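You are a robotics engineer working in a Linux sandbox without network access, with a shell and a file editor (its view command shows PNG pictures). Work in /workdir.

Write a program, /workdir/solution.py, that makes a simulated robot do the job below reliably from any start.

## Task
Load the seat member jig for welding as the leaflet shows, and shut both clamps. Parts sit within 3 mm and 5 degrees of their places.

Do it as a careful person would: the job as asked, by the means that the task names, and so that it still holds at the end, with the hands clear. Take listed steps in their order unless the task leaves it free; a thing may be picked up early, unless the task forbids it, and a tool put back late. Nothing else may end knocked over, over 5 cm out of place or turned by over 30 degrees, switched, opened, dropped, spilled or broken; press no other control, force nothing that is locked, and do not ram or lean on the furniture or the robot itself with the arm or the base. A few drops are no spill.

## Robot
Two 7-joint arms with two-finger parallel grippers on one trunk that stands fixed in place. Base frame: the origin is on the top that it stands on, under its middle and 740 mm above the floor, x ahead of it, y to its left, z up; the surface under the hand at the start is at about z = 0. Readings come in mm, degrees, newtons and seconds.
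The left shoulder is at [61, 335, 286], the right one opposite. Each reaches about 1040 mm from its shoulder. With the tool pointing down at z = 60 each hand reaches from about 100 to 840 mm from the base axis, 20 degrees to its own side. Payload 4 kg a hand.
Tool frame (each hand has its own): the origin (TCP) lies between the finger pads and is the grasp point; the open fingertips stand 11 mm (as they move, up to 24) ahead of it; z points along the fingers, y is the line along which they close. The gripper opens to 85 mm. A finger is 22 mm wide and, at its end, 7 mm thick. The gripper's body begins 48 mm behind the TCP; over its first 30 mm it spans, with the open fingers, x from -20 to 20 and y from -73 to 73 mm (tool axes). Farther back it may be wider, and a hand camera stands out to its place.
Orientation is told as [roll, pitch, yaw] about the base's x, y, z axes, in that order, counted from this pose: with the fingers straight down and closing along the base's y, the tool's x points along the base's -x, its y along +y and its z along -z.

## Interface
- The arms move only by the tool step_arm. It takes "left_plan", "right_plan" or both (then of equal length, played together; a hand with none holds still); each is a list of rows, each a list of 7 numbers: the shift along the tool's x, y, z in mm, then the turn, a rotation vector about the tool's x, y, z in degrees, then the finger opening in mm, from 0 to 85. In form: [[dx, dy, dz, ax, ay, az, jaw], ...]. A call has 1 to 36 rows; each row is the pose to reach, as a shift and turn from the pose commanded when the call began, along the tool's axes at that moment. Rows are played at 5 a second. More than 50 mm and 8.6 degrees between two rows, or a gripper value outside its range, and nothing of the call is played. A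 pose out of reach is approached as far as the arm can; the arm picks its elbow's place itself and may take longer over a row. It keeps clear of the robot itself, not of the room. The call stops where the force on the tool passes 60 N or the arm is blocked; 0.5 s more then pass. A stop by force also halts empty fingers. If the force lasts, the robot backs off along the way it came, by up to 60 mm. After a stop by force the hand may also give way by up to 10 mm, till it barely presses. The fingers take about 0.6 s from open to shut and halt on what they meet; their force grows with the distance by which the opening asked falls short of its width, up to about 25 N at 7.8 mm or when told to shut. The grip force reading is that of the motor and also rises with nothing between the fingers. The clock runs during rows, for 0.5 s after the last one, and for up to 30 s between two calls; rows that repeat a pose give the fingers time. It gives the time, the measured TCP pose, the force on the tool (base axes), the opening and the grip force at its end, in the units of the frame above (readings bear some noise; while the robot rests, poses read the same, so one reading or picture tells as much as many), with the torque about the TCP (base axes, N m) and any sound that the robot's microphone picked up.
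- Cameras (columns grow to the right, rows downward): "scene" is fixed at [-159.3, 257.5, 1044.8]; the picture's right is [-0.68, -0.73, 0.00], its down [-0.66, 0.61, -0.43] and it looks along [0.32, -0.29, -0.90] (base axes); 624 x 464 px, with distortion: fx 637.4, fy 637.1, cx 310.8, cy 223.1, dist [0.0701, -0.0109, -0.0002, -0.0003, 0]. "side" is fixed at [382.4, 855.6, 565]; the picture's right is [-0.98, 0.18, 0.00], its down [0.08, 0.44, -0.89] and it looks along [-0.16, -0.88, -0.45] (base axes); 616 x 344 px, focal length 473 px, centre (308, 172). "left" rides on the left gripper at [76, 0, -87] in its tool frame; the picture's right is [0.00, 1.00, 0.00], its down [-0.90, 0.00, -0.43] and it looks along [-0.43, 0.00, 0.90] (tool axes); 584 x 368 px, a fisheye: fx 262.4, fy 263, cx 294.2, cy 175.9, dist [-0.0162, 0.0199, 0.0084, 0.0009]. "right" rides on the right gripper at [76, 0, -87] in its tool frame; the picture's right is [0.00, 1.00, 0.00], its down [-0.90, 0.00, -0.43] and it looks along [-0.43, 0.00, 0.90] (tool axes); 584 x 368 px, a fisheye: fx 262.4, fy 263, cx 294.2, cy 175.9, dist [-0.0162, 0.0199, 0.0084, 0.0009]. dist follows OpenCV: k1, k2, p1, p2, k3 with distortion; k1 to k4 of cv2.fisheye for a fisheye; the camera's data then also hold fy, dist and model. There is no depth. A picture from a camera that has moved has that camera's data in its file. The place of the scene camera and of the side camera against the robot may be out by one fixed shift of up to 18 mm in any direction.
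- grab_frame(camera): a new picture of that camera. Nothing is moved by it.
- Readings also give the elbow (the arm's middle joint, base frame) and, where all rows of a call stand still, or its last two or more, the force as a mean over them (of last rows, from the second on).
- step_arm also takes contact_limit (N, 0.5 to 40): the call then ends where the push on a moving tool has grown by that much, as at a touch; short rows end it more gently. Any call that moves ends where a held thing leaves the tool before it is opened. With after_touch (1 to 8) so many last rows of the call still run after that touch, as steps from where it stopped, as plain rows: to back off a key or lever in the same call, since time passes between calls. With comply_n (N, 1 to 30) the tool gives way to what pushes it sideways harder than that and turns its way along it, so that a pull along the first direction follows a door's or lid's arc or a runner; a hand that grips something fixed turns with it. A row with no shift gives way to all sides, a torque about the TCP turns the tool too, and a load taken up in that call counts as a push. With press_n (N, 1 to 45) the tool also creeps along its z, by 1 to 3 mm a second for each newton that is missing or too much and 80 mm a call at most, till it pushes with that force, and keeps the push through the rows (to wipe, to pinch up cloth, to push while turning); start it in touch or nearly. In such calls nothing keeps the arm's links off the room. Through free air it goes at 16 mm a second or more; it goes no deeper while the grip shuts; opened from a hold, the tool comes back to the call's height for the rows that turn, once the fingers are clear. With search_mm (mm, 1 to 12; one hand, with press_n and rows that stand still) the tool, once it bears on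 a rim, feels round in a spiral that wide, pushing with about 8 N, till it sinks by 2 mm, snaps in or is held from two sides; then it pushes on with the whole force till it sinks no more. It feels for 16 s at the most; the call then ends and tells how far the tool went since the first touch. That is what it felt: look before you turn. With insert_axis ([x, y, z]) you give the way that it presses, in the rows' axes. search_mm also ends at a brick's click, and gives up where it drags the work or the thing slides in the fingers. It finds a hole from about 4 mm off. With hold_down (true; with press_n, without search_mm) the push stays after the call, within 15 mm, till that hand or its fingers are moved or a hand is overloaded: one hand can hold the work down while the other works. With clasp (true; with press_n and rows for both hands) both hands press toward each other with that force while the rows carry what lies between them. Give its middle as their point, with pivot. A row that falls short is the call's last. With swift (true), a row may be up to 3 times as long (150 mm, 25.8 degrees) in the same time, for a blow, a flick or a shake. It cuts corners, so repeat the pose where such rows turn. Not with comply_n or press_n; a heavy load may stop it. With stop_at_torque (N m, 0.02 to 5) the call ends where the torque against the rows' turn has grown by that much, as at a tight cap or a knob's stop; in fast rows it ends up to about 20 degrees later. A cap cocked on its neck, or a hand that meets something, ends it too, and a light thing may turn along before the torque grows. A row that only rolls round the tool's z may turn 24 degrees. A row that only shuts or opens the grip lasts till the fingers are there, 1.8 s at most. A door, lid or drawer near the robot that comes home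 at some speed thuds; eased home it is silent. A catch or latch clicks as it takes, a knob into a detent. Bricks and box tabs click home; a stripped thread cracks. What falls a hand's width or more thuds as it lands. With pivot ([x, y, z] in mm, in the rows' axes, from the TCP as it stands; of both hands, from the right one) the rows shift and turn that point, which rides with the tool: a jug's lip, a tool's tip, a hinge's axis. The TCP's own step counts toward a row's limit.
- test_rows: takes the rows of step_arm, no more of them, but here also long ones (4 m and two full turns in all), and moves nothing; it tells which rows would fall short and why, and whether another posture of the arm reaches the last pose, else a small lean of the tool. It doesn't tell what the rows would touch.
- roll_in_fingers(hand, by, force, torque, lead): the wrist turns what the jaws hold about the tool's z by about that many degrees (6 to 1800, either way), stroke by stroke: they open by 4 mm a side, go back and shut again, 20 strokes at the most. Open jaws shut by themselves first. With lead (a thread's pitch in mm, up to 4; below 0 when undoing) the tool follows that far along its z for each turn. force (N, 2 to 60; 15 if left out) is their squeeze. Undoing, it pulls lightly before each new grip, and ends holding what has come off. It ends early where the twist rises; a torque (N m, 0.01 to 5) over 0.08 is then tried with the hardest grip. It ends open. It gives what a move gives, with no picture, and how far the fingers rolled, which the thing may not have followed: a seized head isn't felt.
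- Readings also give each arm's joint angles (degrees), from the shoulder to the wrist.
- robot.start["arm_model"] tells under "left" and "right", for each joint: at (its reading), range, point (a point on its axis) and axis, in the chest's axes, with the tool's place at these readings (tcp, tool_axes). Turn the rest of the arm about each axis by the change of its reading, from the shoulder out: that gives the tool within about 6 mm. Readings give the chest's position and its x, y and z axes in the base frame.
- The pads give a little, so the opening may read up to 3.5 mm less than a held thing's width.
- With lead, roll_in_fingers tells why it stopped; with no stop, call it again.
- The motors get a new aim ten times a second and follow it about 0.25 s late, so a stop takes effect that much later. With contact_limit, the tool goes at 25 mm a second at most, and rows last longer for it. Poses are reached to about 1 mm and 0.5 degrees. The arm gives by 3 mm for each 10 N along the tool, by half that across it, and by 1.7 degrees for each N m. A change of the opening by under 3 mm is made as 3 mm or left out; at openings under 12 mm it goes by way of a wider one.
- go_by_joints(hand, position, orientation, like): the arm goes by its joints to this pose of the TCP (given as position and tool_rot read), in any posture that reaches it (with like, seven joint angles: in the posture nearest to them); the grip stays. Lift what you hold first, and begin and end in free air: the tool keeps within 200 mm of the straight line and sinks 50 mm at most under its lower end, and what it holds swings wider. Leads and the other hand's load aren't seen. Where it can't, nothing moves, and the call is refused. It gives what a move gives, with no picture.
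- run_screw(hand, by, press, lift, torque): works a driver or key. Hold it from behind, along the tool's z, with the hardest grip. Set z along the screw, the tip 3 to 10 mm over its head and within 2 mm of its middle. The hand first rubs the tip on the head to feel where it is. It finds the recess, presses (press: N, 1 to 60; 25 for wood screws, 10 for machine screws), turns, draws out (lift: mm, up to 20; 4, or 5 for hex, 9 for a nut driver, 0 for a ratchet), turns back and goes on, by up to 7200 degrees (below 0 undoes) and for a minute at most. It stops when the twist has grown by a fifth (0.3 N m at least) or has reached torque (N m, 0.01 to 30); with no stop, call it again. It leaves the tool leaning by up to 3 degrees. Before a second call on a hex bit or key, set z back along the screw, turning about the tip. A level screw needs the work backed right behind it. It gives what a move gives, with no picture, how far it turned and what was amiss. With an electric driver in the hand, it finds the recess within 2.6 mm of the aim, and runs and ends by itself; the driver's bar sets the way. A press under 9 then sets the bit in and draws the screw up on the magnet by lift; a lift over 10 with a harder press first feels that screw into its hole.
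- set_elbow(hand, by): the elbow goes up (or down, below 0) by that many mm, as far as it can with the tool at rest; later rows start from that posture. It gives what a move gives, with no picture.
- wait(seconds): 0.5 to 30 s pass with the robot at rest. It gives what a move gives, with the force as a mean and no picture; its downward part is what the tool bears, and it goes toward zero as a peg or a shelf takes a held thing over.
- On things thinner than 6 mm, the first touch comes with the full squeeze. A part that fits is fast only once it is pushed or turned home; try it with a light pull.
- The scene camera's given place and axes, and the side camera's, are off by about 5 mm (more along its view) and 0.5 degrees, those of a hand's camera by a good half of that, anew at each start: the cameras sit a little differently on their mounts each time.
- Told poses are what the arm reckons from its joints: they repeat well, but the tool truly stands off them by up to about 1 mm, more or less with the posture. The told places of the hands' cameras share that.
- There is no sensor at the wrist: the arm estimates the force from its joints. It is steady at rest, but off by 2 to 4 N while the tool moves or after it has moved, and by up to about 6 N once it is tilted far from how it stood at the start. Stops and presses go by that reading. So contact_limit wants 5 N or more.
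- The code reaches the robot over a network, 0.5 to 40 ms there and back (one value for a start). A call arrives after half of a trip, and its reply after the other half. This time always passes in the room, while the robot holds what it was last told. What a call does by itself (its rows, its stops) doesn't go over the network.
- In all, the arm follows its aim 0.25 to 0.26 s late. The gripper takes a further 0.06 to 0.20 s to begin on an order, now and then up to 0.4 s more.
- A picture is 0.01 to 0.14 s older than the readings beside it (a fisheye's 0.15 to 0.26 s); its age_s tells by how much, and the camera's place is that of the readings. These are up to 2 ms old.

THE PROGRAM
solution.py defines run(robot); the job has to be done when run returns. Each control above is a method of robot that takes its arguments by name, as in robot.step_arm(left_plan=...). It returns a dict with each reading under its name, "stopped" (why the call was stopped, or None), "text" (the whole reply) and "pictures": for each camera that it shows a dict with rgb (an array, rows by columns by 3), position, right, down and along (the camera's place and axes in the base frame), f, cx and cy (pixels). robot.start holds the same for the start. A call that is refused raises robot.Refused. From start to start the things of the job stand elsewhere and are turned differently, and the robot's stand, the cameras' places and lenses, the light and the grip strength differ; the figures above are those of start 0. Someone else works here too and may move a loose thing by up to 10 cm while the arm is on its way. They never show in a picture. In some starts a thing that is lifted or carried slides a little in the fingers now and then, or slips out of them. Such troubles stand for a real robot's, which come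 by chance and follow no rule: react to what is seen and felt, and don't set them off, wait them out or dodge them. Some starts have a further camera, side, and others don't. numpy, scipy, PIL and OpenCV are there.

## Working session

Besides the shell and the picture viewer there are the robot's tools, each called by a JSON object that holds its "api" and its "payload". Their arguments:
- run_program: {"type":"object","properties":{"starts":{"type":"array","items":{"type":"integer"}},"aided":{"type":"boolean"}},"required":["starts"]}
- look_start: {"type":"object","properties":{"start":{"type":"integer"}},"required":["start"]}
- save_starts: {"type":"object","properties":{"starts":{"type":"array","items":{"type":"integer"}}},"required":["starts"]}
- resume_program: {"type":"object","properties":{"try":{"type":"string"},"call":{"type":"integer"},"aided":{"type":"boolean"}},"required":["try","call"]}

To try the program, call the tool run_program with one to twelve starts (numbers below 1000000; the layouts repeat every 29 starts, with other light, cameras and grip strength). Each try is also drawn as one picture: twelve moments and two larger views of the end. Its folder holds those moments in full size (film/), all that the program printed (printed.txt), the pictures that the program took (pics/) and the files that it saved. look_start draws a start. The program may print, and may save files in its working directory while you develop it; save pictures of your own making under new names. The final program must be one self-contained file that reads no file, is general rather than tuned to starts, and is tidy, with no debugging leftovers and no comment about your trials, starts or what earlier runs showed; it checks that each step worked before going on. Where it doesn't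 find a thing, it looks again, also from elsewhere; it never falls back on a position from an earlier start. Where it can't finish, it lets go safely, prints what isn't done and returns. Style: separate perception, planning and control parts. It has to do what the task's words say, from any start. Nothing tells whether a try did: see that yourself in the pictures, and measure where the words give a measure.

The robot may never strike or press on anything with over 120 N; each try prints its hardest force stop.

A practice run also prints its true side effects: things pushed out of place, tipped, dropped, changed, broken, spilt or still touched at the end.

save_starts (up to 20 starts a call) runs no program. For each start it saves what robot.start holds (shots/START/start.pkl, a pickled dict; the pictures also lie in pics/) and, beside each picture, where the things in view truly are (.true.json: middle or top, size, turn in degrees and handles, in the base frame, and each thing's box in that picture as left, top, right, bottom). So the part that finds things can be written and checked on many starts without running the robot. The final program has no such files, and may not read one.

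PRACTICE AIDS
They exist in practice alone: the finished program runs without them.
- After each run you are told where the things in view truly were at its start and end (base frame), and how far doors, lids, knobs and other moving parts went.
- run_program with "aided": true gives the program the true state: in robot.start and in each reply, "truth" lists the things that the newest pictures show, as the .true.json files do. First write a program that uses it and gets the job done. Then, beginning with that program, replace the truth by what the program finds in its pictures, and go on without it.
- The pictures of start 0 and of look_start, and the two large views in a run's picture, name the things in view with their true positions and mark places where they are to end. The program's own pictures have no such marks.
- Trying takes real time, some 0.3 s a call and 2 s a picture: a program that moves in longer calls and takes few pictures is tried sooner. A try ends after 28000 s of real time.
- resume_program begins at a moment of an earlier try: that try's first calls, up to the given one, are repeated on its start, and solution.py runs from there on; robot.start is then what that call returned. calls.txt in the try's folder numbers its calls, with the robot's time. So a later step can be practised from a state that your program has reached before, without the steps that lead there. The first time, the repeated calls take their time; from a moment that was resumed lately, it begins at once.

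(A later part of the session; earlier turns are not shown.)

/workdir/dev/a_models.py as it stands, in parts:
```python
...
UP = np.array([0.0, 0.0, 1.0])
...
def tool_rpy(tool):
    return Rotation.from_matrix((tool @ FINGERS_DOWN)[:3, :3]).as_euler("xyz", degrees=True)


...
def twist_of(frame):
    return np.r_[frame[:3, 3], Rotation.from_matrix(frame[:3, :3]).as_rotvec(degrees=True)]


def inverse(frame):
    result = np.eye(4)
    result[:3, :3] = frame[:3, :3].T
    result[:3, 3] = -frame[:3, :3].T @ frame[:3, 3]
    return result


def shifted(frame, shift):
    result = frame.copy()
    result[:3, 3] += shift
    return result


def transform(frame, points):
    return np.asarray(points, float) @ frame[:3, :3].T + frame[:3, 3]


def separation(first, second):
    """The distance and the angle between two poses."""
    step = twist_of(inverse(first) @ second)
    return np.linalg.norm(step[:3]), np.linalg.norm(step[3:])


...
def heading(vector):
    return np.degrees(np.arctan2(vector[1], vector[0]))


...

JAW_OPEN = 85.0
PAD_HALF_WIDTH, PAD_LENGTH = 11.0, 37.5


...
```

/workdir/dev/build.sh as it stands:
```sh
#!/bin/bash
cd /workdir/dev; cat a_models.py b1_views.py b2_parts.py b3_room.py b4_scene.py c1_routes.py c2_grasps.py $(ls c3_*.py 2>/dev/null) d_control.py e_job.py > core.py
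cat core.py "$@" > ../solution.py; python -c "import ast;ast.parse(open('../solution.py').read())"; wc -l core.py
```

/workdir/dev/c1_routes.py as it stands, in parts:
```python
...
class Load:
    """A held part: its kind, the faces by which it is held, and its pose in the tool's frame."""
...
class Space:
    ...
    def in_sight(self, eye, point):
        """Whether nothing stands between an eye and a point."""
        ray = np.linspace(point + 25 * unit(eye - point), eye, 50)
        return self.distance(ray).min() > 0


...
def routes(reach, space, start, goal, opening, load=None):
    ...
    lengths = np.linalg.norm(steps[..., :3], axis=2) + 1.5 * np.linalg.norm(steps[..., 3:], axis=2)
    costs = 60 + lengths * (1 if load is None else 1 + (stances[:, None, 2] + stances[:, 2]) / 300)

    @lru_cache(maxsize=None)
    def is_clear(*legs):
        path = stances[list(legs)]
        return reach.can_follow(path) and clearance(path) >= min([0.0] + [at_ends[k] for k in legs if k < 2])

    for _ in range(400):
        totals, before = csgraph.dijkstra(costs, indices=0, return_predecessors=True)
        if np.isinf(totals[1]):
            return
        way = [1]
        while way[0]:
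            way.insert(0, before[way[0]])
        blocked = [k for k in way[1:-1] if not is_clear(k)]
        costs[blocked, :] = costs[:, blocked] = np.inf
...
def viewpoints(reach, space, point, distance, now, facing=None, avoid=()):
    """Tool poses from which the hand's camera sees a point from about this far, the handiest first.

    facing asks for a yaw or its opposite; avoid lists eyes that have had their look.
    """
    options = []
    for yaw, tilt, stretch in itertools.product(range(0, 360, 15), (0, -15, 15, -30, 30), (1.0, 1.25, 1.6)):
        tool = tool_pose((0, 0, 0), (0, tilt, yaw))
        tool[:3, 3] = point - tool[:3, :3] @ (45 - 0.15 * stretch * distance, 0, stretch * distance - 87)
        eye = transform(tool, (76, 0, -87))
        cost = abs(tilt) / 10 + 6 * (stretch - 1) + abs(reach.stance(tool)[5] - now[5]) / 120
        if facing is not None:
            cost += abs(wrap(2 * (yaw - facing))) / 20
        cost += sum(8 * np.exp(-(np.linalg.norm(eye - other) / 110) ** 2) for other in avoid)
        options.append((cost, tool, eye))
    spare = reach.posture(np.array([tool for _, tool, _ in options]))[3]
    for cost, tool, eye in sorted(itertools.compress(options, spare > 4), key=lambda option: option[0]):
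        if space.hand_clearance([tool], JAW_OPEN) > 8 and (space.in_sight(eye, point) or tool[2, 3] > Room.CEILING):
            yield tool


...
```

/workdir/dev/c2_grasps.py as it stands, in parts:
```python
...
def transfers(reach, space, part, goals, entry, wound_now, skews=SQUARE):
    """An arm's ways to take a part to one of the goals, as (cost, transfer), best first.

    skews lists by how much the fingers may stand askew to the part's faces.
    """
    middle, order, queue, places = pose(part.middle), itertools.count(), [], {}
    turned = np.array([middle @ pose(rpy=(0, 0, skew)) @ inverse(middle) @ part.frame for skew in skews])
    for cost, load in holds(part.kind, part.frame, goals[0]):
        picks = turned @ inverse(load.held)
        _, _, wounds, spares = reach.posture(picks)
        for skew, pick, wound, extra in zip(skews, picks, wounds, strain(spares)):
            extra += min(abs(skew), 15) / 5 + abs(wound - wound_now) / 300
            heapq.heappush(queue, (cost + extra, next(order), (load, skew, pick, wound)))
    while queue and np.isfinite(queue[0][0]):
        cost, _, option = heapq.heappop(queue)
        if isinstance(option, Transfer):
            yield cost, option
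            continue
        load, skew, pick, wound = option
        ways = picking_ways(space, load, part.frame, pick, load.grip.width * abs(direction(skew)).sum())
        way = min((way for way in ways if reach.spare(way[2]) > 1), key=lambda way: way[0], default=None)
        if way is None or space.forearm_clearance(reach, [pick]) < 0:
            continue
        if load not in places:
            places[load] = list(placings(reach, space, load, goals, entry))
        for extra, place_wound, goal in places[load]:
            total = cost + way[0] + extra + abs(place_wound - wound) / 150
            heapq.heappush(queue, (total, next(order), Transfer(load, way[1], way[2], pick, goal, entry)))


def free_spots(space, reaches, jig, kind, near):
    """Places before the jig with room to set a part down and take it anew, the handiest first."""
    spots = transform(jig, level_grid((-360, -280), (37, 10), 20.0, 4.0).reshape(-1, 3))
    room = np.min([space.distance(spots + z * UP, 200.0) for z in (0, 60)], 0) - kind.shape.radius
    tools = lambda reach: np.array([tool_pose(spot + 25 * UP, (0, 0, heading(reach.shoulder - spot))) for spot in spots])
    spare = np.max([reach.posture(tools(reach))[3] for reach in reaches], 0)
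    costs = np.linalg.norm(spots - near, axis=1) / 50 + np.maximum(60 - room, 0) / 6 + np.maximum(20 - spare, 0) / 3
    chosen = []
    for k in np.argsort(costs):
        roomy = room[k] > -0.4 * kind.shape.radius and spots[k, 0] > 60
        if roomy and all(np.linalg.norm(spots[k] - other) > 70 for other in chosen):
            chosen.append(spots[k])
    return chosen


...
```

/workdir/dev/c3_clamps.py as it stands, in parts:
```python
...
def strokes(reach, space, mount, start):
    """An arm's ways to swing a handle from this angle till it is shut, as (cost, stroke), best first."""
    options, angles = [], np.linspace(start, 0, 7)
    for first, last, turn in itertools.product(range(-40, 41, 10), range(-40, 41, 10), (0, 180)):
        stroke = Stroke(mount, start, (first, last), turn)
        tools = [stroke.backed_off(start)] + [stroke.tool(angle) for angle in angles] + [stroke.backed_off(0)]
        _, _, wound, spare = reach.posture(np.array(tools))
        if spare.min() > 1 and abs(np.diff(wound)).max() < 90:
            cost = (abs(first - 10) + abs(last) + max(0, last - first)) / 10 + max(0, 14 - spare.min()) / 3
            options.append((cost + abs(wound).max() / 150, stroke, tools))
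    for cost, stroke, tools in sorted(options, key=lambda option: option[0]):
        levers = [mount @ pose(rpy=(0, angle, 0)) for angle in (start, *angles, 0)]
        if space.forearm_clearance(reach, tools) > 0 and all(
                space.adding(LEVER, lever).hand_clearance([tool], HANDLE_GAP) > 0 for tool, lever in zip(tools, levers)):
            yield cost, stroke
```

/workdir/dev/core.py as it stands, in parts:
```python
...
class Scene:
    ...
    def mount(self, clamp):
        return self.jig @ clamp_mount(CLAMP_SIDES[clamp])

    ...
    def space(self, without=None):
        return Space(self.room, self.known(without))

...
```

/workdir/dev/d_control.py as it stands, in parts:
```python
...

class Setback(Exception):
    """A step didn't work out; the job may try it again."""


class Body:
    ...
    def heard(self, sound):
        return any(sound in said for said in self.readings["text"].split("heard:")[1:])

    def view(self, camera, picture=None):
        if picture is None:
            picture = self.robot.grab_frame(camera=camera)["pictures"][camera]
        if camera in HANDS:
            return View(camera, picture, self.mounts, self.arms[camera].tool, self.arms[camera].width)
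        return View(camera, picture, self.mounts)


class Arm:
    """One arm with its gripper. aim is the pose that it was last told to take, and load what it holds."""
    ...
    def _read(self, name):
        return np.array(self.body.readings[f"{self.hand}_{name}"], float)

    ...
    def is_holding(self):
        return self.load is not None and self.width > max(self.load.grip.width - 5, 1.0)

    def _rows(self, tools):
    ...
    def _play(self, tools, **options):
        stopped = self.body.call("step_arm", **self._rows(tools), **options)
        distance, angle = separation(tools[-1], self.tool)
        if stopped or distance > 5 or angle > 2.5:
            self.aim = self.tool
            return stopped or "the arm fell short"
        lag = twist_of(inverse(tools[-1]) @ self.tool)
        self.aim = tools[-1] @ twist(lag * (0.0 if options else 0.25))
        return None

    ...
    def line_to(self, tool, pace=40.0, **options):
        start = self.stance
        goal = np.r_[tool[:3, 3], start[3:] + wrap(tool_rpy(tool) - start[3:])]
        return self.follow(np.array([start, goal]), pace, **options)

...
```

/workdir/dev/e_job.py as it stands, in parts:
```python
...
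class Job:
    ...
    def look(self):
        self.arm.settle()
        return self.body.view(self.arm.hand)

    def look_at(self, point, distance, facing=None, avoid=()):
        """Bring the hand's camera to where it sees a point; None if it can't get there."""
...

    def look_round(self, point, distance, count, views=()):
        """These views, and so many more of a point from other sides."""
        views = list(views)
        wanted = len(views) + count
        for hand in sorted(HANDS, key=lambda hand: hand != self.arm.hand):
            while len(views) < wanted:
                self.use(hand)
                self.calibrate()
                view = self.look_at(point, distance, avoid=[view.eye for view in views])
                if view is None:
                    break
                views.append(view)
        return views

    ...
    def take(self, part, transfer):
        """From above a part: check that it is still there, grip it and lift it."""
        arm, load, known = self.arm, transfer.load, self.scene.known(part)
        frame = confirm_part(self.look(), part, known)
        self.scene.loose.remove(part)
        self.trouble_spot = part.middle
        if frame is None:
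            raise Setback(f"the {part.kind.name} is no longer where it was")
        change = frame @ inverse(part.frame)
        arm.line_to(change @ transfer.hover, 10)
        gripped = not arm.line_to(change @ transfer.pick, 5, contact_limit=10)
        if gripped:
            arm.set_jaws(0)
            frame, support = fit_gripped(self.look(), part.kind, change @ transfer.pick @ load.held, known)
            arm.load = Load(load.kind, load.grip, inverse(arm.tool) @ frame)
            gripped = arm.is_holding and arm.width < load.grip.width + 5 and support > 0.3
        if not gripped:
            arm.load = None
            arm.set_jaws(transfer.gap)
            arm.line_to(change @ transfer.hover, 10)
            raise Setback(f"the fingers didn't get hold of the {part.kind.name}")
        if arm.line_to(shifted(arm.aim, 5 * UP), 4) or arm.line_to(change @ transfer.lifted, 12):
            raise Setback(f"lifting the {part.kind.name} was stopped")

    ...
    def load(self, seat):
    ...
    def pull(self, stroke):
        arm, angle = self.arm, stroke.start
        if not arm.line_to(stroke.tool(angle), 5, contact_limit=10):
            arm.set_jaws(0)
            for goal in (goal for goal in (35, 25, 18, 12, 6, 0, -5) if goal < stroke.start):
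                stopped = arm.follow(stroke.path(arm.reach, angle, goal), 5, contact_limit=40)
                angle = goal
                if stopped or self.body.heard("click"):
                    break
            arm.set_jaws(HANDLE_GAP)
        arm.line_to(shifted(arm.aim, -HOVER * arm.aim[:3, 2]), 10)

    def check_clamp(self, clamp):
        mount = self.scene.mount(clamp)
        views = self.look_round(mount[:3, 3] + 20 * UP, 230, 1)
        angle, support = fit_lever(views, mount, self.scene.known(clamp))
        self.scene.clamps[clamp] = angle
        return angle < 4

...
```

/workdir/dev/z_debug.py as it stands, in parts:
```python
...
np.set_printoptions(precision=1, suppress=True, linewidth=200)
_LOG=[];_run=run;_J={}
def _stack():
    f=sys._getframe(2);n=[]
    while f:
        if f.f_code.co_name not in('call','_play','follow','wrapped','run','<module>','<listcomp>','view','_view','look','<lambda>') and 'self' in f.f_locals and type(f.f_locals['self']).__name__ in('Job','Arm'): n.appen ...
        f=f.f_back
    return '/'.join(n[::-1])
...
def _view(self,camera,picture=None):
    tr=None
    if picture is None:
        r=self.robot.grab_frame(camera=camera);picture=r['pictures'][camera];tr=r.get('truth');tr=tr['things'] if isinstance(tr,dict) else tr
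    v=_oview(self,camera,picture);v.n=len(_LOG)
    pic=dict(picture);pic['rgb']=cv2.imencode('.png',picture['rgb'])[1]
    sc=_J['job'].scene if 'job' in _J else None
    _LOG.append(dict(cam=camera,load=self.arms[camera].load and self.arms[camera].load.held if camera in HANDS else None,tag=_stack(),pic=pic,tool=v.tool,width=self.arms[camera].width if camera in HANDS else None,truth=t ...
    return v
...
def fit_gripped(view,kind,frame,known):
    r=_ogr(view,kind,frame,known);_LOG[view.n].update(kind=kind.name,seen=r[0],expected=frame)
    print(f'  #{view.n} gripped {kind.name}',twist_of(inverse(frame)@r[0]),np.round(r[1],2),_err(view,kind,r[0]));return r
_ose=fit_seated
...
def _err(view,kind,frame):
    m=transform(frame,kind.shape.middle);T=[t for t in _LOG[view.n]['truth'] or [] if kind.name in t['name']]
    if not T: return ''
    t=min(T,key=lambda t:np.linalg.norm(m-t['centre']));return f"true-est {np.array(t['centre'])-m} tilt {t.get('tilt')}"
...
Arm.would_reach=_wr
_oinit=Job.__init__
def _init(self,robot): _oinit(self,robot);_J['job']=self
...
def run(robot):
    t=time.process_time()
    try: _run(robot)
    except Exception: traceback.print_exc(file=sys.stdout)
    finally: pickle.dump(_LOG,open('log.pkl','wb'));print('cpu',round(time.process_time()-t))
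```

```bash
cd /workdir/dev; python - <<'E'
def sub(f,a,b):
    s=open(f).read();assert a in s,(f,a);open(f,'w').write(s.replace(a,b,1))
f='e_job.py'
sub(f,'def look_round(self, point, distance, count, views=()):','def look_round(self, point, distance, count, views=(), facing=None):')
sub(f,'self.look_at(point, distance, avoid=[view.eye for view in views])','self.look_at(point, distance, facing, [view.eye for view in views])')
sub(f,'mount[:3, 3] + 20 * UP, 230, 1)','mount[:3, 3] + 20 * UP, 220, 1, facing=heading(mount[:3, 1]))')
sub(f,'return angle < 4','return angle < 6')
sub(f,'if stopped or self.body.heard("click"):','if stopped not in (None, FELL_SHORT) or self.body.heard("click"):')
sub(f,'''            frame, support = fit_gripped(self.look(), part.kind, change @ transfer.pick @ load.held, known)
            arm.load = Load(load.kind, load.grip, inverse(arm.tool) @ frame)
            gripped = arm.is_holding and arm.width < load.grip.width + 5 and support > 0.3
        if not gripped:
            arm.load = None
''','''            frame = fit_gripped(self.look(), part.kind, change @ transfer.pick @ load.held, known)
            gripped = frame is not None and arm.spans(load.grip)
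        if not gripped:
''')
sub(f,'''        if arm.line_to(shifted(arm.aim, 5 * UP), 4) or''','''        arm.load = Load(load.kind, load.grip, inverse(arm.tool) @ frame)
        if arm.line_to(shifted(arm.aim, 5 * UP), 4) or''')
f='d_control.py'
sub(f,'''        return self.load is not None and self.width > max(self.load.grip.width - 5, 1.0)
''','''        return self.load is not None and self.spans(self.load.grip)

    def spans(self, grip):
        """Whether the shut fingers stand as far apart as they should on these faces."""
        return max(grip.width - 4, 1.0) < self.width < grip.width + 4
''')
sub(f,'stopped or "the arm fell short"','stopped or FELL_SHORT')
sub(f,'class Setback(','FELL_SHORT = "the arm fell short"\n\n\nclass Setback(')
sub('c3_clamps.py','abs(first - 10) + abs(last)','abs(first - 30) + abs(last)')
f='c2_grasps.py'
sub(f,'''        if load not in places:''','''        cost += 0 if space.in_sight(transform(pick, HAND_EYE), part.middle) else 1.5
        if load not in places:''')
sub(f,'(-360, -280), (37, 10)','(-360, -260), (34, 9)')
sub('c1_routes.py','transform(tool, (76, 0, -87))','transform(tool, HAND_EYE)')
sub('c1_routes.py','for _ in range(400):','for _ in range(250):')
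sub('a_models.py','JAW_OPEN = 85.0\n','JAW_OPEN = 85.0\nHAND_EYE = (76.0, 0.0, -87.0)\n')
s=open('z_debug.py').read()
s=s.replace("_LOG=[];","""_TXT=[];_print=print
def print(*a,file=None):
    _TXT.append(' '.join(map(str,a)).replace('load/<genexpr>/move/','').replace('<genexpr>/','').replace('; the commanded pose is now the measured one','').replace("['contact_limit']",'CL'))
    if not _TXT[-1].startswith(' '): _print(_TXT[-1][:130])
_LOG=[];""")
s=s.replace("except Exception: traceback.print_exc(file=sys.stdout)","except Exception: print(' '+traceback.format_exc());print(traceback.format_exc().strip().split('\\n')[-1])")
s=s.replace("print('cpu',round(time.process_time()-t))","print('cpu',round(time.process_time()-t));open('debug.txt','w').write('\\n'.join(_TXT)+'\\n')")
s=s.replace("""seen=r[0],expected=frame)
    print(f'  #{view.n} gripped {kind.name}',twist_of(inverse(frame)@r[0]),np.round(r[1],2),_err(view,kind,r[0]));return r""","""seen=frame if r is None else r,expected=frame)
    print(f'  #{view.n} gripped {kind.name}',*(['NONE',_err(view,kind,frame)] if r is None else [twist_of(inverse(frame)@r),_err(view,kind,r)]));return r""")
s=s.replace("_LOG.append(dict(cam=camera,","""room=None
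    if sc and not np.array_equal(sc.room.heights,_J.get('room')) and sc.loose: _J['room']=sc.room.heights.copy();room=_J['room'].astype(np.int16)
    _LOG.append(dict(cam=camera,room=room,""")
s=s.replace("_oinit=Job","""_opl=Arm._play
def _pl(self,tools,**o):
    r=_opl(self,tools,**o)
    if r==FELL_SHORT: print('  SHORT',_stack(),self.hand,tools[-1][:3,3],tool_rpy(tools[-1]),np.round(separation(tools[-1],self.tool),1),self._read('joint angles'),[l for l in self.body.readings['text'].split('\\n') if not l.startswith(('left_','right_','t:','chest'))])
    return r
Arm._play=_pl
_oinit=Job""")
open('z_debug.py','w').write(s)
E
./build.sh z_debug.py
```

```text
1869 core.py
```

{"api": "run_program", "payload": {"starts": [1,2,4,7,10,11,12,14,15,16,17,18], "aided": true}}

```text
start 1: the program ran to its end; ended at 360 s after 228 calls; force stops 0; side effects: none; picture: runs/013_start1/film.png
truly, at the start (base frame, mm): pressed channel middle [490.0, 244.0, 8.0], turned 60.0 degrees; dark angle bracket middle [270.0, 93.0, 21.0], turned 174.0 degrees; gold bridge bracket middle [697.0, 468.0, 13.0], turned 46.0 degrees; large weld nut middle [415.0, 9.0, 5.0], turned 65.0 degrees; large weld nut middle [320.0, 181.0, 5.0], turned -169.0 degrees; leaflet middle [348.0, 621.0, 133.0], turned 47.0 degrees; yellow hold-down clamp middle [583.0, 561.0, 75.0], turned to 95.0 degrees (shut 0.0, open 95.0); red hold-down clamp middle [287.0, 265.0, 74.0], turned to 95.0 degrees (shut 0.0, open 95.0); copper crown middle [194.0, -110.0, 11.0], turned 45.0 degrees; red scrap tray middle [145.0, 11.0, 14.0], turned 45.0 degrees
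truly, at the end (base frame, mm): pressed channel middle [435.0, 413.0, 44.0], turned 45.0 degrees; dark angle bracket middle [366.0, 344.0, 60.0], turned 45.0 degrees; gold bridge bracket middle [486.0, 464.0, 51.0], turned 45.0 degrees; large weld nut middle [437.0, 415.0, 43.0], turned 135.0 degrees; large weld nut middle [410.0, 388.0, 43.0], turned -135.0 degrees; red hold-down clamp middle [321.0, 300.0, 103.0], turned to 0.3 degrees (shut 0.0, open 95.0); yellow hold-down clamp middle [548.0, 526.0, 102.0], turned to 0.1 degrees (shut 0.0, open 95.0); leaflet middle [348.0, 621.0, 133.0], turned 47.0 degrees
truly, parts that move: yellow hold-down clamp turns from 0 (shut) to 95 (open) degrees: 95 at the start, 0.1 to 95 on the way, 0.1 at the end; red hold-down clamp turns from 0 (shut) to 95 (open) degrees: 95 at the start, 0.3 to 95 on the way, 0.3 at the end
the fingers didn't get hold of the channel
cpu 33

start 2: the program ran to its end; ended at 377 s after 237 calls; force stops 0; side effects: none; picture: runs/013_start2/film.png
truly, at the start (base frame, mm): pressed channel middle [572.0, 322.0, 8.0], turned 63.0 degrees; dark angle bracket middle [290.0, 172.0, 21.0], turned 141.0 degrees; gold bridge bracket middle [671.0, 604.0, 13.0], turned -159.0 degrees; large weld nut middle [424.0, 210.0, 5.0], turned -6.0 degrees; large weld nut middle [393.0, 161.0, 5.0], turned -34.0 degrees; leaflet middle [320.0, 582.0, 133.0], turned 49.0 degrees; red hold-down clamp middle [287.0, 265.0, 74.0], turned to 95.0 degrees (shut 0.0, open 95.0); copper crown middle [194.0, -110.0, 11.0], turned 45.0 degrees; yellow hold-down clamp middle [583.0, 561.0, 75.0], turned to 95.0 degrees (shut 0.0, open 95.0); red scrap tray middle [145.0, 11.0, 14.0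], turned 45.0 degrees; burnt pin middle [100.0, -196.0, 35.0], turned 45.0 degrees
truly, at the end (base frame, mm): pressed channel middle [435.0, 414.0, 44.0], turned 45.0 degrees; dark angle bracket middle [366.0, 344.0, 60.0], turned 45.0 degrees; gold bridge bracket middle [488.0, 462.0, 58.0], turned -136.0 degrees; large weld nut middle [436.0, 414.0, 43.0], turned 45.0 degrees; large weld nut middle [410.0, 388.0, 43.0], turned -45.0 degrees; yellow hold-down clamp middle [550.0, 529.0, 103.0], turned to 5.9 degrees (shut 0.0, open 95.0); leaflet middle [320.0, 582.0, 133.0], turned 49.0 degrees; red hold-down clamp middle [321.0, 300.0, 103.0], turned to -0.0 degrees (shut 0.0, open 95.0)
truly, parts that move: red hold-down clamp turns from 0 (shut) to 95 (open) degrees: 95 at the start, -0 to 95 on the way, -0 at the end; yellow hold-down clamp turns from 0 (shut) to 95 (open) degrees: 95 at the start, 5.7 to 95 on the way, 5.9 at the end
<run_path>.Setback: the yellow clamp couldn't be shut
cpu 29

start 4: the program ran to its end; ended at 389 s after 234 calls; force stops 0; side effects: none; picture: runs/013_start4/film.png
truly, at the start (base frame, mm): pressed channel middle [86.0, -150.0, 8.0], turned 11.0 degrees; dark angle bracket middle [102.0, 56.0, 21.0], turned -62.0 degrees; gold bridge bracket middle [262.0, -394.0, 13.0], turned 121.0 degrees; large weld nut middle [140.0, 134.0, 5.0], turned 93.0 degrees; large weld nut middle [161.0, 202.0, 5.0], turned 134.0 degrees; red hold-down clamp middle [285.0, 110.0, 74.0], turned to 95.0 degrees (shut 0.0, open 95.0); yellow hold-down clamp middle [285.0, -309.0, 75.0], turned to 95.0 degrees (shut 0.0, open 95.0); leaflet middle [479.0, -141.0, 133.0], turned -92.0 degrees
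truly, at the end (base frame, mm): pressed channel middle [285.0, -100.0, 44.0], turned -90.0 degrees; dark angle bracket middle [285.0, -1.0, 60.0], turned -90.0 degrees; gold bridge bracket middle [285.0, -171.0, 51.0], turned -90.0 degrees; large weld nut middle [285.0, -102.0, 43.0], turned 90.0 degrees; large weld nut middle [285.0, -64.0, 43.0], turned 90.0 degrees; yellow hold-down clamp middle [285.0, -260.0, 102.0], turned to 0.0 degrees (shut 0.0, open 95.0); red hold-down clamp middle [285.0, 61.0, 103.0], turned to 0.0 degrees (shut 0.0, open 95.0); leaflet middle [479.0, -141.0, 133.0], turned -92.0 degrees; leaflet middle [464.0, 540.0, 133.0], turned -90.0 degrees; copper crown middle [85.0, 440.0, 11.0], turned -90.0 degrees; red scrap tray middle [205.0, 390.0, 14.0], turned -90.0 degrees
truly, parts that move: red hold-down clamp turns from 0 (shut) to 95 (open) degrees: 95 at the start, 0 to 95 on the way, 0 at the end; yellow hold-down clamp turns from 0 (shut) to 95 (open) degrees: 95 at the start, 0 to 95 on the way, 0 at the end
cpu 33

start 7: the program ran to its end; ended at 331 s after 206 calls; force stops 0; side effects: none; picture: runs/013_start7/film.png
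truly, at the start (base frame, mm): pressed channel middle [551.0, 299.0, 8.0], turned 34.0 degrees; dark angle bracket middle [323.0, 172.0, 21.0], turned -74.0 degrees; gold bridge bracket middle [758.0, 388.0, 13.0], turned -84.0 degrees; large weld nut middle [389.0, 27.0, 5.0], turned 77.0 degrees; large weld nut middle [504.0, 124.0, 5.0], turned -41.0 degrees; leaflet middle [354.0, 646.0, 133.0], turned 44.0 degrees; red hold-down clamp middle [287.0, 265.0, 74.0], turned to 95.0 degrees (shut 0.0, open 95.0); yellow hold-down clamp middle [583.0, 561.0, 75.0], turned to 95.0 degrees (shut 0.0, open 95.0); copper crown middle [194.0, -110.0, 11.0], turned 45.0 degrees; red scrap tray middle [145.0, 11.0, 14.0], turned 45.0 degrees
truly, at the end (base frame, mm): pressed channel middle [434.0, 413.0, 44.0], turned 45.0 degrees; dark angle bracket middle [365.0, 345.0, 60.0], turned 45.0 degrees; gold bridge bracket middle [486.0, 465.0, 51.0], turned -135.0 degrees; large weld nut middle [409.0, 389.0, 43.0], turned 135.0 degrees; large weld nut middle [437.0, 415.0, 43.0], turned 45.0 degrees; red hold-down clamp middle [321.0, 300.0, 103.0], turned to -0.0 degrees (shut 0.0, open 95.0); yellow hold-down clamp middle [548.0, 526.0, 102.0], turned to 0.0 degrees (shut 0.0, open 95.0); leaflet middle [354.0, 646.0, 133.0], turned 44.0 degrees
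truly, parts that move: red hold-down clamp turns from 0 (shut) to 95 (open) degrees: 95 at the start, -0 to 95 on the way, -0 at the end; yellow hold-down clamp turns from 0 (shut) to 95 (open) degrees: 95 at the start, -0 to 95 on the way, 0 at the end
cpu 27

start 10: the program ran to its end; ended at 404 s after 280 calls; force stops 0; side effects: none; picture: runs/013_start10/film.png
truly, at the start (base frame, mm): pressed channel middle [121.0, 21.0, 8.0], turned -97.0 degrees; dark angle bracket middle [188.0, 368.0, 21.0], turned -83.0 degrees; gold bridge bracket middle [133.0, -239.0, 13.0], turned -87.0 degrees; large weld nut middle [377.0, 299.0, 5.0], turned 161.0 degrees; large weld nut middle [216.0, 301.0, 5.0], turned -130.0 degrees; leaflet middle [490.0, -48.0, 133.0], turned -89.0 degrees; yellow hold-down clamp middle [285.0, -209.0, 75.0], turned to 95.0 degrees (shut 0.0, open 95.0); red hold-down clamp middle [285.0, 210.0, 74.0], turned to 95.0 degrees (shut 0.0, open 95.0); leaflet middle [464.0, 640.0, 133.0], turned -90.0 degrees; red scrap tray middle [205.0, 490.0, 14.0], turned -90.0 degrees
truly, at the end (base frame, mm): pressed channel middle [285.0, 0.0, 44.0], turned -90.0 degrees; dark angle bracket middle [285.0, 98.0, 60.0], turned -90.0 degrees; gold bridge bracket middle [177.0, -149.0, 21.0], turned -123.0 degrees; large weld nut middle [285.0, 36.0, 43.0], turned 180.0 degrees; large weld nut middle [285.0, -2.0, 43.0], turned 0.0 degrees; yellow hold-down clamp middle [285.0, -209.0, 75.0], turned to 95.0 degrees (shut 0.0, open 95.0); leaflet middle [490.0, -48.0, 133.0], turned -89.0 degrees; burnt pin middle [91.0, 668.0, 35.0], turned -90.0 degrees; white pin middle [91.0, 716.0, 35.0], turned -90.0 degrees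; blue pin middle [91.0, 764.0, 35.0], turned -90.0 degrees; copper crown middle [85.0, 540.0, 11.0], turned -90.0 degrees; red scrap tray middle [205.0, 490.0, 14.0], turned -90.0 degrees; thin green pin middle [91.0, 812.0, 35.0], turned -90.0 degrees; leaflet middle [464.0, 640.0, 133.0], turned -90.0 degrees
truly, parts that move: yellow hold-down clamp turns from 0 (shut) to 95 (open) degrees: 95 at the start, 95 to 95 on the way, 95 at the end; red hold-down clamp turns from 0 (shut) to 95 (open) degrees: 95 at the start, 95 to 95 on the way, 95 at the end
the right hand was stopped on its way: stopped in row 5 (right hand): the held thing left the tool
the fingers didn't get hold of the weld nut
the left hand was stopped on its way: stopped in row 14 (left hand): the held thing left the tool
<run_path>.Setback: the bridge bracket couldn't be loaded
cpu 54

start 11: the program ran to its end; ended at 309 s after 205 calls; force stops 0; side effects: none; picture: runs/013_start11/film.png
truly, at the start (base frame, mm): pressed channel middle [514.0, 161.0, 8.0], turned 48.0 degrees; dark angle bracket middle [671.0, 266.0, 21.0], turned -68.0 degrees; gold bridge bracket middle [679.0, 451.0, 13.0], turned 156.0 degrees; large weld nut middle [457.0, 279.0, 5.0], turned -159.0 degrees; large weld nut middle [513.0, 317.0, 5.0], turned 41.0 degrees; leaflet middle [270.0, 553.0, 133.0], turned 45.0 degrees; red hold-down clamp middle [287.0, 265.0, 74.0], turned to 95.0 degrees (shut 0.0, open 95.0); yellow hold-down clamp middle [583.0, 561.0, 75.0], turned to 95.0 degrees (shut 0.0, open 95.0); copper crown middle [194.0, -110.0, 11.0], turned 45.0 degrees; red scrap tray middle [145.0, 11.0, 14.0], turned 45.0 degrees
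truly, at the end (base frame, mm): pressed channel middle [435.0, 414.0, 44.0], turned 45.0 degrees; dark angle bracket middle [366.0, 344.0, 60.0], turned 45.0 degrees; gold bridge bracket middle [486.0, 465.0, 51.0], turned -135.0 degrees; large weld nut middle [437.0, 415.0, 43.0], turned -135.0 degrees; large weld nut middle [410.0, 388.0, 43.0], turned 45.0 degrees; yellow hold-down clamp middle [548.0, 526.0, 102.0], turned to 0.0 degrees (shut 0.0, open 95.0); red hold-down clamp middle [321.0, 300.0, 103.0], turned to 0.0 degrees (shut 0.0, open 95.0); leaflet middle [270.0, 553.0, 133.0], turned 45.0 degrees
truly, parts that move: red hold-down clamp turns from 0 (shut) to 95 (open) degrees: 95 at the start, -0 to 95 on the way, 0 at the end; yellow hold-down clamp turns from 0 (shut) to 95 (open) degrees: 95 at the start, 0 to 95 on the way, 0 at the end
cpu 23

start 12: the program ran to its end; ended at 395 s after 240 calls; force stops 0; side effects: none; picture: runs/013_start12/film.png
truly, at the start (base frame, mm): pressed channel middle [160.0, -17.0, 8.0], turned -87.0 degrees; dark angle bracket middle [182.0, 272.0, 21.0], turned 102.0 degrees; gold bridge bracket middle [54.0, -145.0, 13.0], turned 96.0 degrees; large weld nut middle [63.0, 98.0, 5.0], turned 137.0 degrees; large weld nut middle [227.0, 358.0, 5.0], turned -155.0 degrees; leaflet middle [468.0, -84.0, 133.0], turned -92.0 degrees; leaflet middle [464.0, 640.0, 133.0], turned -90.0 degrees; red hold-down clamp middle [285.0, 210.0, 74.0], turned to 95.0 degrees (shut 0.0, open 95.0); yellow hold-down clamp middle [285.0, -209.0, 75.0], turned to 95.0 degrees (shut 0.0, open 95.0); red scrap tray middle [205.0, 490.0, 14.0], turned -90.0 degrees
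truly, at the end (base frame, mm): pressed channel middle [284.0, 0.0, 44.0], turned -90.0 degrees; dark angle bracket middle [284.0, 98.0, 60.0], turned -90.0 degrees; gold bridge bracket middle [285.0, -71.0, 51.0], turned 90.0 degrees; large weld nut middle [285.0, 36.0, 43.0], turned -90.0 degrees; large weld nut middle [285.0, -2.0, 43.0], turned 180.0 degrees; red hold-down clamp middle [285.0, 161.0, 103.0], turned to 0.1 degrees (shut 0.0, open 95.0); yellow hold-down clamp middle [285.0, -160.0, 102.0], turned to 0.2 degrees (shut 0.0, open 95.0); leaflet middle [468.0, -84.0, 133.0], turned -92.0 degrees
truly, parts that move: red hold-down clamp turns from 0 (shut) to 95 (open) degrees: 95 at the start, 0.1 to 95 on the way, 0.1 at the end; yellow hold-down clamp turns from 0 (shut) to 95 (open) degrees: 95 at the start, 0.2 to 95 on the way, 0.2 at the end
the channel is no longer where it was
cpu 28

start 14: the program ran to its end; ended at 431 s after 274 calls; force stops 0; side effects: none; picture: runs/013_start14/film.png
truly, at the start (base frame, mm): pressed channel middle [121.0, -137.0, 8.0], turned -86.0 degrees; dark angle bracket middle [227.0, 182.0, 21.0], turned -44.0 degrees; gold bridge bracket middle [231.0, -390.0, 13.0], turned -124.0 degrees; large weld nut middle [88.0, 179.0, 5.0], turned 76.0 degrees; large weld nut middle [82.0, 122.0, 5.0], turned -90.0 degrees; red hold-down clamp middle [285.0, 110.0, 74.0], turned to 95.0 degrees (shut 0.0, open 95.0); leaflet middle [481.0, -77.0, 133.0], turned -93.0 degrees; yellow hold-down clamp middle [285.0, -309.0, 75.0], turned to 95.0 degrees (shut 0.0, open 95.0)
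truly, at the end (base frame, mm): pressed channel middle [285.0, -100.0, 44.0], turned -90.0 degrees; dark angle bracket middle [285.0, -2.0, 60.0], turned -90.0 degrees; gold bridge bracket middle [285.0, -171.0, 51.0], turned -90.0 degrees; large weld nut middle [285.0, -102.0, 43.0], turned 89.0 degrees; large weld nut middle [285.0, -64.0, 43.0], turned -90.0 degrees; red hold-down clamp middle [285.0, 61.0, 103.0], turned to -0.0 degrees (shut 0.0, open 95.0); yellow hold-down clamp middle [285.0, -260.0, 102.0], turned to 0.1 degrees (shut 0.0, open 95.0); leaflet middle [481.0, -77.0, 133.0], turned -93.0 degrees; white pin middle [91.0, 616.0, 35.0], turned -90.0 degrees; burnt pin middle [91.0, 568.0, 35.0], turned -90.0 degrees; leaflet middle [464.0, 540.0, 133.0], turned -90.0 degrees; copper crown middle [85.0, 440.0, 11.0], turned -90.0 degrees; red scrap tray middle [205.0, 390.0, 14.0], turned -90.0 degrees
truly, parts that move: red hold-down clamp turns from 0 (shut) to 95 (open) degrees: 95 at the start, -0 to 95 on the way, -0 at the end; yellow hold-down clamp turns from 0 (shut) to 95 (open) degrees: 95 at the start, 0.1 to 95 on the way, 0.1 at the end
cpu 40

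start 15: the program ran to its end; ended at 418 s after 278 calls; force stops 0; side effects: none; picture: runs/013_start15/film.png
truly, at the start (base frame, mm): pressed channel middle [627.0, 303.0, 8.0], turned -46.0 degrees; dark angle bracket middle [467.0, 290.0, 21.0], turned -46.0 degrees; gold bridge bracket middle [697.0, 511.0, 13.0], turned -22.0 degrees; large weld nut middle [414.0, 153.0, 5.0], turned 175.0 degrees; large weld nut middle [556.0, 276.0, 5.0], turned 147.0 degrees; leaflet middle [302.0, 553.0, 133.0], turned 47.0 degrees; yellow hold-down clamp middle [583.0, 561.0, 75.0], turned to 95.0 degrees (shut 0.0, open 95.0); red hold-down clamp middle [287.0, 265.0, 74.0], turned to 95.0 degrees (shut 0.0, open 95.0); red scrap tray middle [145.0, 11.0, 14.0], turned 45.0 degrees; copper crown middle [194.0, -110.0, 11.0], turned 45.0 degrees; burnt pin middle [100.0, -196.0, 35.0], turned 45.0 degrees
truly, at the end (base frame, mm): pressed channel middle [435.0, 413.0, 44.0], turned 45.0 degrees; dark angle bracket middle [366.0, 344.0, 60.0], turned 45.0 degrees; gold bridge bracket middle [486.0, 464.0, 51.0], turned 45.0 degrees; large weld nut middle [437.0, 415.0, 43.0], turned -136.0 degrees; large weld nut middle [410.0, 388.0, 43.0], turned 135.0 degrees; red hold-down clamp middle [321.0, 300.0, 103.0], turned to -0.0 degrees (shut 0.0, open 95.0); yellow hold-down clamp middle [548.0, 526.0, 102.0], turned to -0.0 degrees (shut 0.0, open 95.0); leaflet middle [302.0, 553.0, 133.0], turned 47.0 degrees
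truly, parts that move: yellow hold-down clamp turns from 0 (shut) to 95 (open) degrees: 95 at the start, -0 to 95 on the way, -0 at the end; red hold-down clamp turns from 0 (shut) to 95 (open) degrees: 95 at the start, -0 to 95 on the way, -0 at the end
the channel is no longer where it was
the bridge bracket doesn't go down to its place
cpu 32

start 16: the program ran to its end; ended at 443 s after 267 calls; force stops 0; side effects: none; picture: runs/013_start16/film.png
truly, at the start (base frame, mm): pressed channel middle [138.0, 41.0, 8.0], turned -80.0 degrees; dark angle bracket middle [325.0, 274.0, 21.0], turned -24.0 degrees; gold bridge bracket middle [59.0, -185.0, 13.0], turned -34.0 degrees; large weld nut middle [149.0, 298.0, 5.0], turned -65.0 degrees; large weld nut middle [196.0, 249.0, 5.0], turned 38.0 degrees; leaflet middle [464.0, 640.0, 133.0], turned -90.0 degrees; leaflet middle [490.0, 99.0, 133.0], turned -89.0 degrees; red hold-down clamp middle [285.0, 210.0, 74.0], turned to 95.0 degrees (shut 0.0, open 95.0); red scrap tray middle [205.0, 490.0, 14.0], turned -90.0 degrees; yellow hold-down clamp middle [285.0, -209.0, 75.0], turned to 95.0 degrees (shut 0.0, open 95.0)
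truly, at the end (base frame, mm): pressed channel middle [285.0, 0.0, 44.0], turned -90.0 degrees; dark angle bracket middle [285.0, 98.0, 60.0], turned -90.0 degrees; gold bridge bracket middle [285.0, -72.0, 51.0], turned -90.0 degrees; large weld nut middle [285.0, -2.0, 43.0], turned 90.0 degrees; large weld nut middle [285.0, 36.0, 43.0], turned 0.0 degrees; yellow hold-down clamp middle [285.0, -160.0, 102.0], turned to -0.0 degrees (shut 0.0, open 95.0); red hold-down clamp middle [285.0, 161.0, 103.0], turned to -0.0 degrees (shut 0.0, open 95.0); leaflet middle [490.0, 99.0, 133.0], turned -89.0 degrees
truly, parts that move: red hold-down clamp turns from 0 (shut) to 95 (open) degrees: 95 at the start, -0 to 95 on the way, -0 at the end; yellow hold-down clamp turns from 0 (shut) to 95 (open) degrees: 95 at the start, -0 to 95 on the way, -0 at the end
cpu 38

start 17: the program ran to its end; ended at 496 s after 336 calls; force stops 0; side effects: none; picture: runs/013_start17/film.png
truly, at the start (base frame, mm): pressed channel middle [620.0, 317.0, 8.0], turned 28.0 degrees; dark angle bracket middle [444.0, 217.0, 21.0], turned -49.0 degrees; gold bridge bracket middle [697.0, 601.0, 13.0], turned -20.0 degrees; large weld nut middle [547.0, 148.0, 5.0], turned -26.0 degrees; large weld nut middle [300.0, 40.0, 5.0], turned 16.0 degrees; leaflet middle [331.0, 599.0, 133.0], turned 47.0 degrees; yellow hold-down clamp middle [583.0, 561.0, 75.0], turned to 95.0 degrees (shut 0.0, open 95.0); red hold-down clamp middle [287.0, 265.0, 74.0], turned to 95.0 degrees (shut 0.0, open 95.0); red scrap tray middle [145.0, 11.0, 14.0], turned 45.0 degrees; copper crown middle [194.0, -110.0, 11.0], turned 45.0 degrees
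truly, at the end (base frame, mm): pressed channel middle [435.0, 413.0, 44.0], turned 45.0 degrees; dark angle bracket middle [366.0, 344.0, 60.0], turned 45.0 degrees; gold bridge bracket middle [486.0, 464.0, 51.0], turned 45.0 degrees; large weld nut middle [410.0, 388.0, 43.0], turned -45.0 degrees; large weld nut middle [437.0, 415.0, 43.0], turned 45.0 degrees; yellow hold-down clamp middle [548.0, 526.0, 102.0], turned to -0.0 degrees (shut 0.0, open 95.0); red hold-down clamp middle [321.0, 300.0, 103.0], turned to 0.3 degrees (shut 0.0, open 95.0); leaflet middle [331.0, 599.0, 133.0], turned 47.0 degrees
truly, parts that move: yellow hold-down clamp turns from 0 (shut) to 95 (open) degrees: 95 at the start, -0 to 95 on the way, -0 at the end; red hold-down clamp turns from 0 (shut) to 95 (open) degrees: 95 at the start, 0.3 to 95 on the way, 0.3 at the end
the fingers didn't get hold of the bridge bracket
the bridge bracket doesn't go down to its place
the bridge bracket doesn't go down to its place
cpu 38

start 18: the program ran to its end; ended at 402 s after 261 calls; force stops 0; side effects: none; picture: runs/013_start18/film.png
truly, at the start (base frame, mm): pressed channel middle [516.0, 299.0, 8.0], turned 43.0 degrees; dark angle bracket middle [399.0, 21.0, 21.0], turned -19.0 degrees; gold bridge bracket middle [767.0, 419.0, 13.0], turned 53.0 degrees; large weld nut middle [244.0, 100.0, 5.0], turned 136.0 degrees; large weld nut middle [273.0, 155.0, 5.0], turned 144.0 degrees; leaflet middle [347.0, 611.0, 133.0], turned 49.0 degrees; copper crown middle [194.0, -110.0, 11.0], turned 45.0 degrees; red hold-down clamp middle [287.0, 265.0, 74.0], turned to 95.0 degrees (shut 0.0, open 95.0); yellow hold-down clamp middle [583.0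, 561.0, 75.0], turned to 95.0 degrees (shut 0.0, open 95.0); red scrap tray middle [145.0, 11.0, 14.0], turned 45.0 degrees; burnt pin middle [100.0, -196.0, 35.0], turned 45.0 degrees
truly, at the end (base frame, mm): pressed channel middle [435.0, 413.0, 44.0], turned 45.0 degrees; dark angle bracket middle [365.0, 344.0, 60.0], turned 45.0 degrees; gold bridge bracket middle [486.0, 464.0, 51.0], turned 45.0 degrees; large weld nut middle [410.0, 388.0, 43.0], turned 44.0 degrees; large weld nut middle [436.0, 415.0, 43.0], turned 135.0 degrees; red hold-down clamp middle [321.0, 300.0, 103.0], turned to 0.2 degrees (shut 0.0, open 95.0); yellow hold-down clamp middle [548.0, 527.0, 102.0], turned to 0.3 degrees (shut 0.0, open 95.0); leaflet middle [347.0, 611.0, 133.0], turned 49.0 degrees
truly, parts that move: red hold-down clamp turns from 0 (shut) to 95 (open) degrees: 95 at the start, 0.2 to 95 on the way, 0.2 at the end; yellow hold-down clamp turns from 0 (shut) to 95 (open) degrees: 95 at the start, 0.3 to 95 on the way, 0.3 at the end
the bridge bracket doesn't go down to its place
cpu 31
```

```bash
cd /workdir && ls dev && wc -l dev/*.py solution.py
```

```text
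a_models.py
b1_views.py
b2_parts.py
b3_room.py
b4_scene.py
build.sh
c1_routes.py
c2_grasps.py
c3_clamps.py
core.py
d_control.py
e1.py
e2.py
e3.py
e_job.py
e_survey.py
fitcore.py
jigpar.pkl
jigpar2.pkl
lg.py
lib0.py
m1.py
m2.py
t1.py
t10.py
t11.py
t12.py
t13.py
t14.py
t15.py
t16.py
t2.py
t3.py
t4.py
t5.py
t6.py
t7.py
t8.py
t9.py
util.py
z_debug.py
   374 dev/a_models.py
   229 dev/b1_views.py
   197 dev/b2_parts.py
    41 dev/b3_room.py
    71 dev/b4_scene.py
   237 dev/c1_routes.py
   171 dev/c2_grasps.py
    45 dev/c3_clamps.py
  1869 dev/core.py
   157 dev/d_control.py
    14 dev/e1.py
    42 dev/e2.py
    18 dev/e3.py
   347 dev/e_job.py
    53 dev/e_survey.py
    89 dev/fitcore.py
    43 dev/lg.py
    30 dev/lib0.py
    20 dev/m1.py
    40 dev/m2.py
    15 dev/t1.py
    10 dev/t10.py
    21 dev/t11.py
    26 dev/t12.py
    15 dev/t13.py
    11 dev/t14.py
    14 dev/t15.py
    28 dev/t16.py
    26 dev/t2.py
    20 dev/t3.py
    11 dev/t4.py
    14 dev/t5.py
    27 dev/t6.py
    24 dev/t7.py
    30 dev/t8.py
    10 dev/t9.py
    40 dev/util.py
    88 dev/z_debug.py
  1957 solution.py
  6474 total
```

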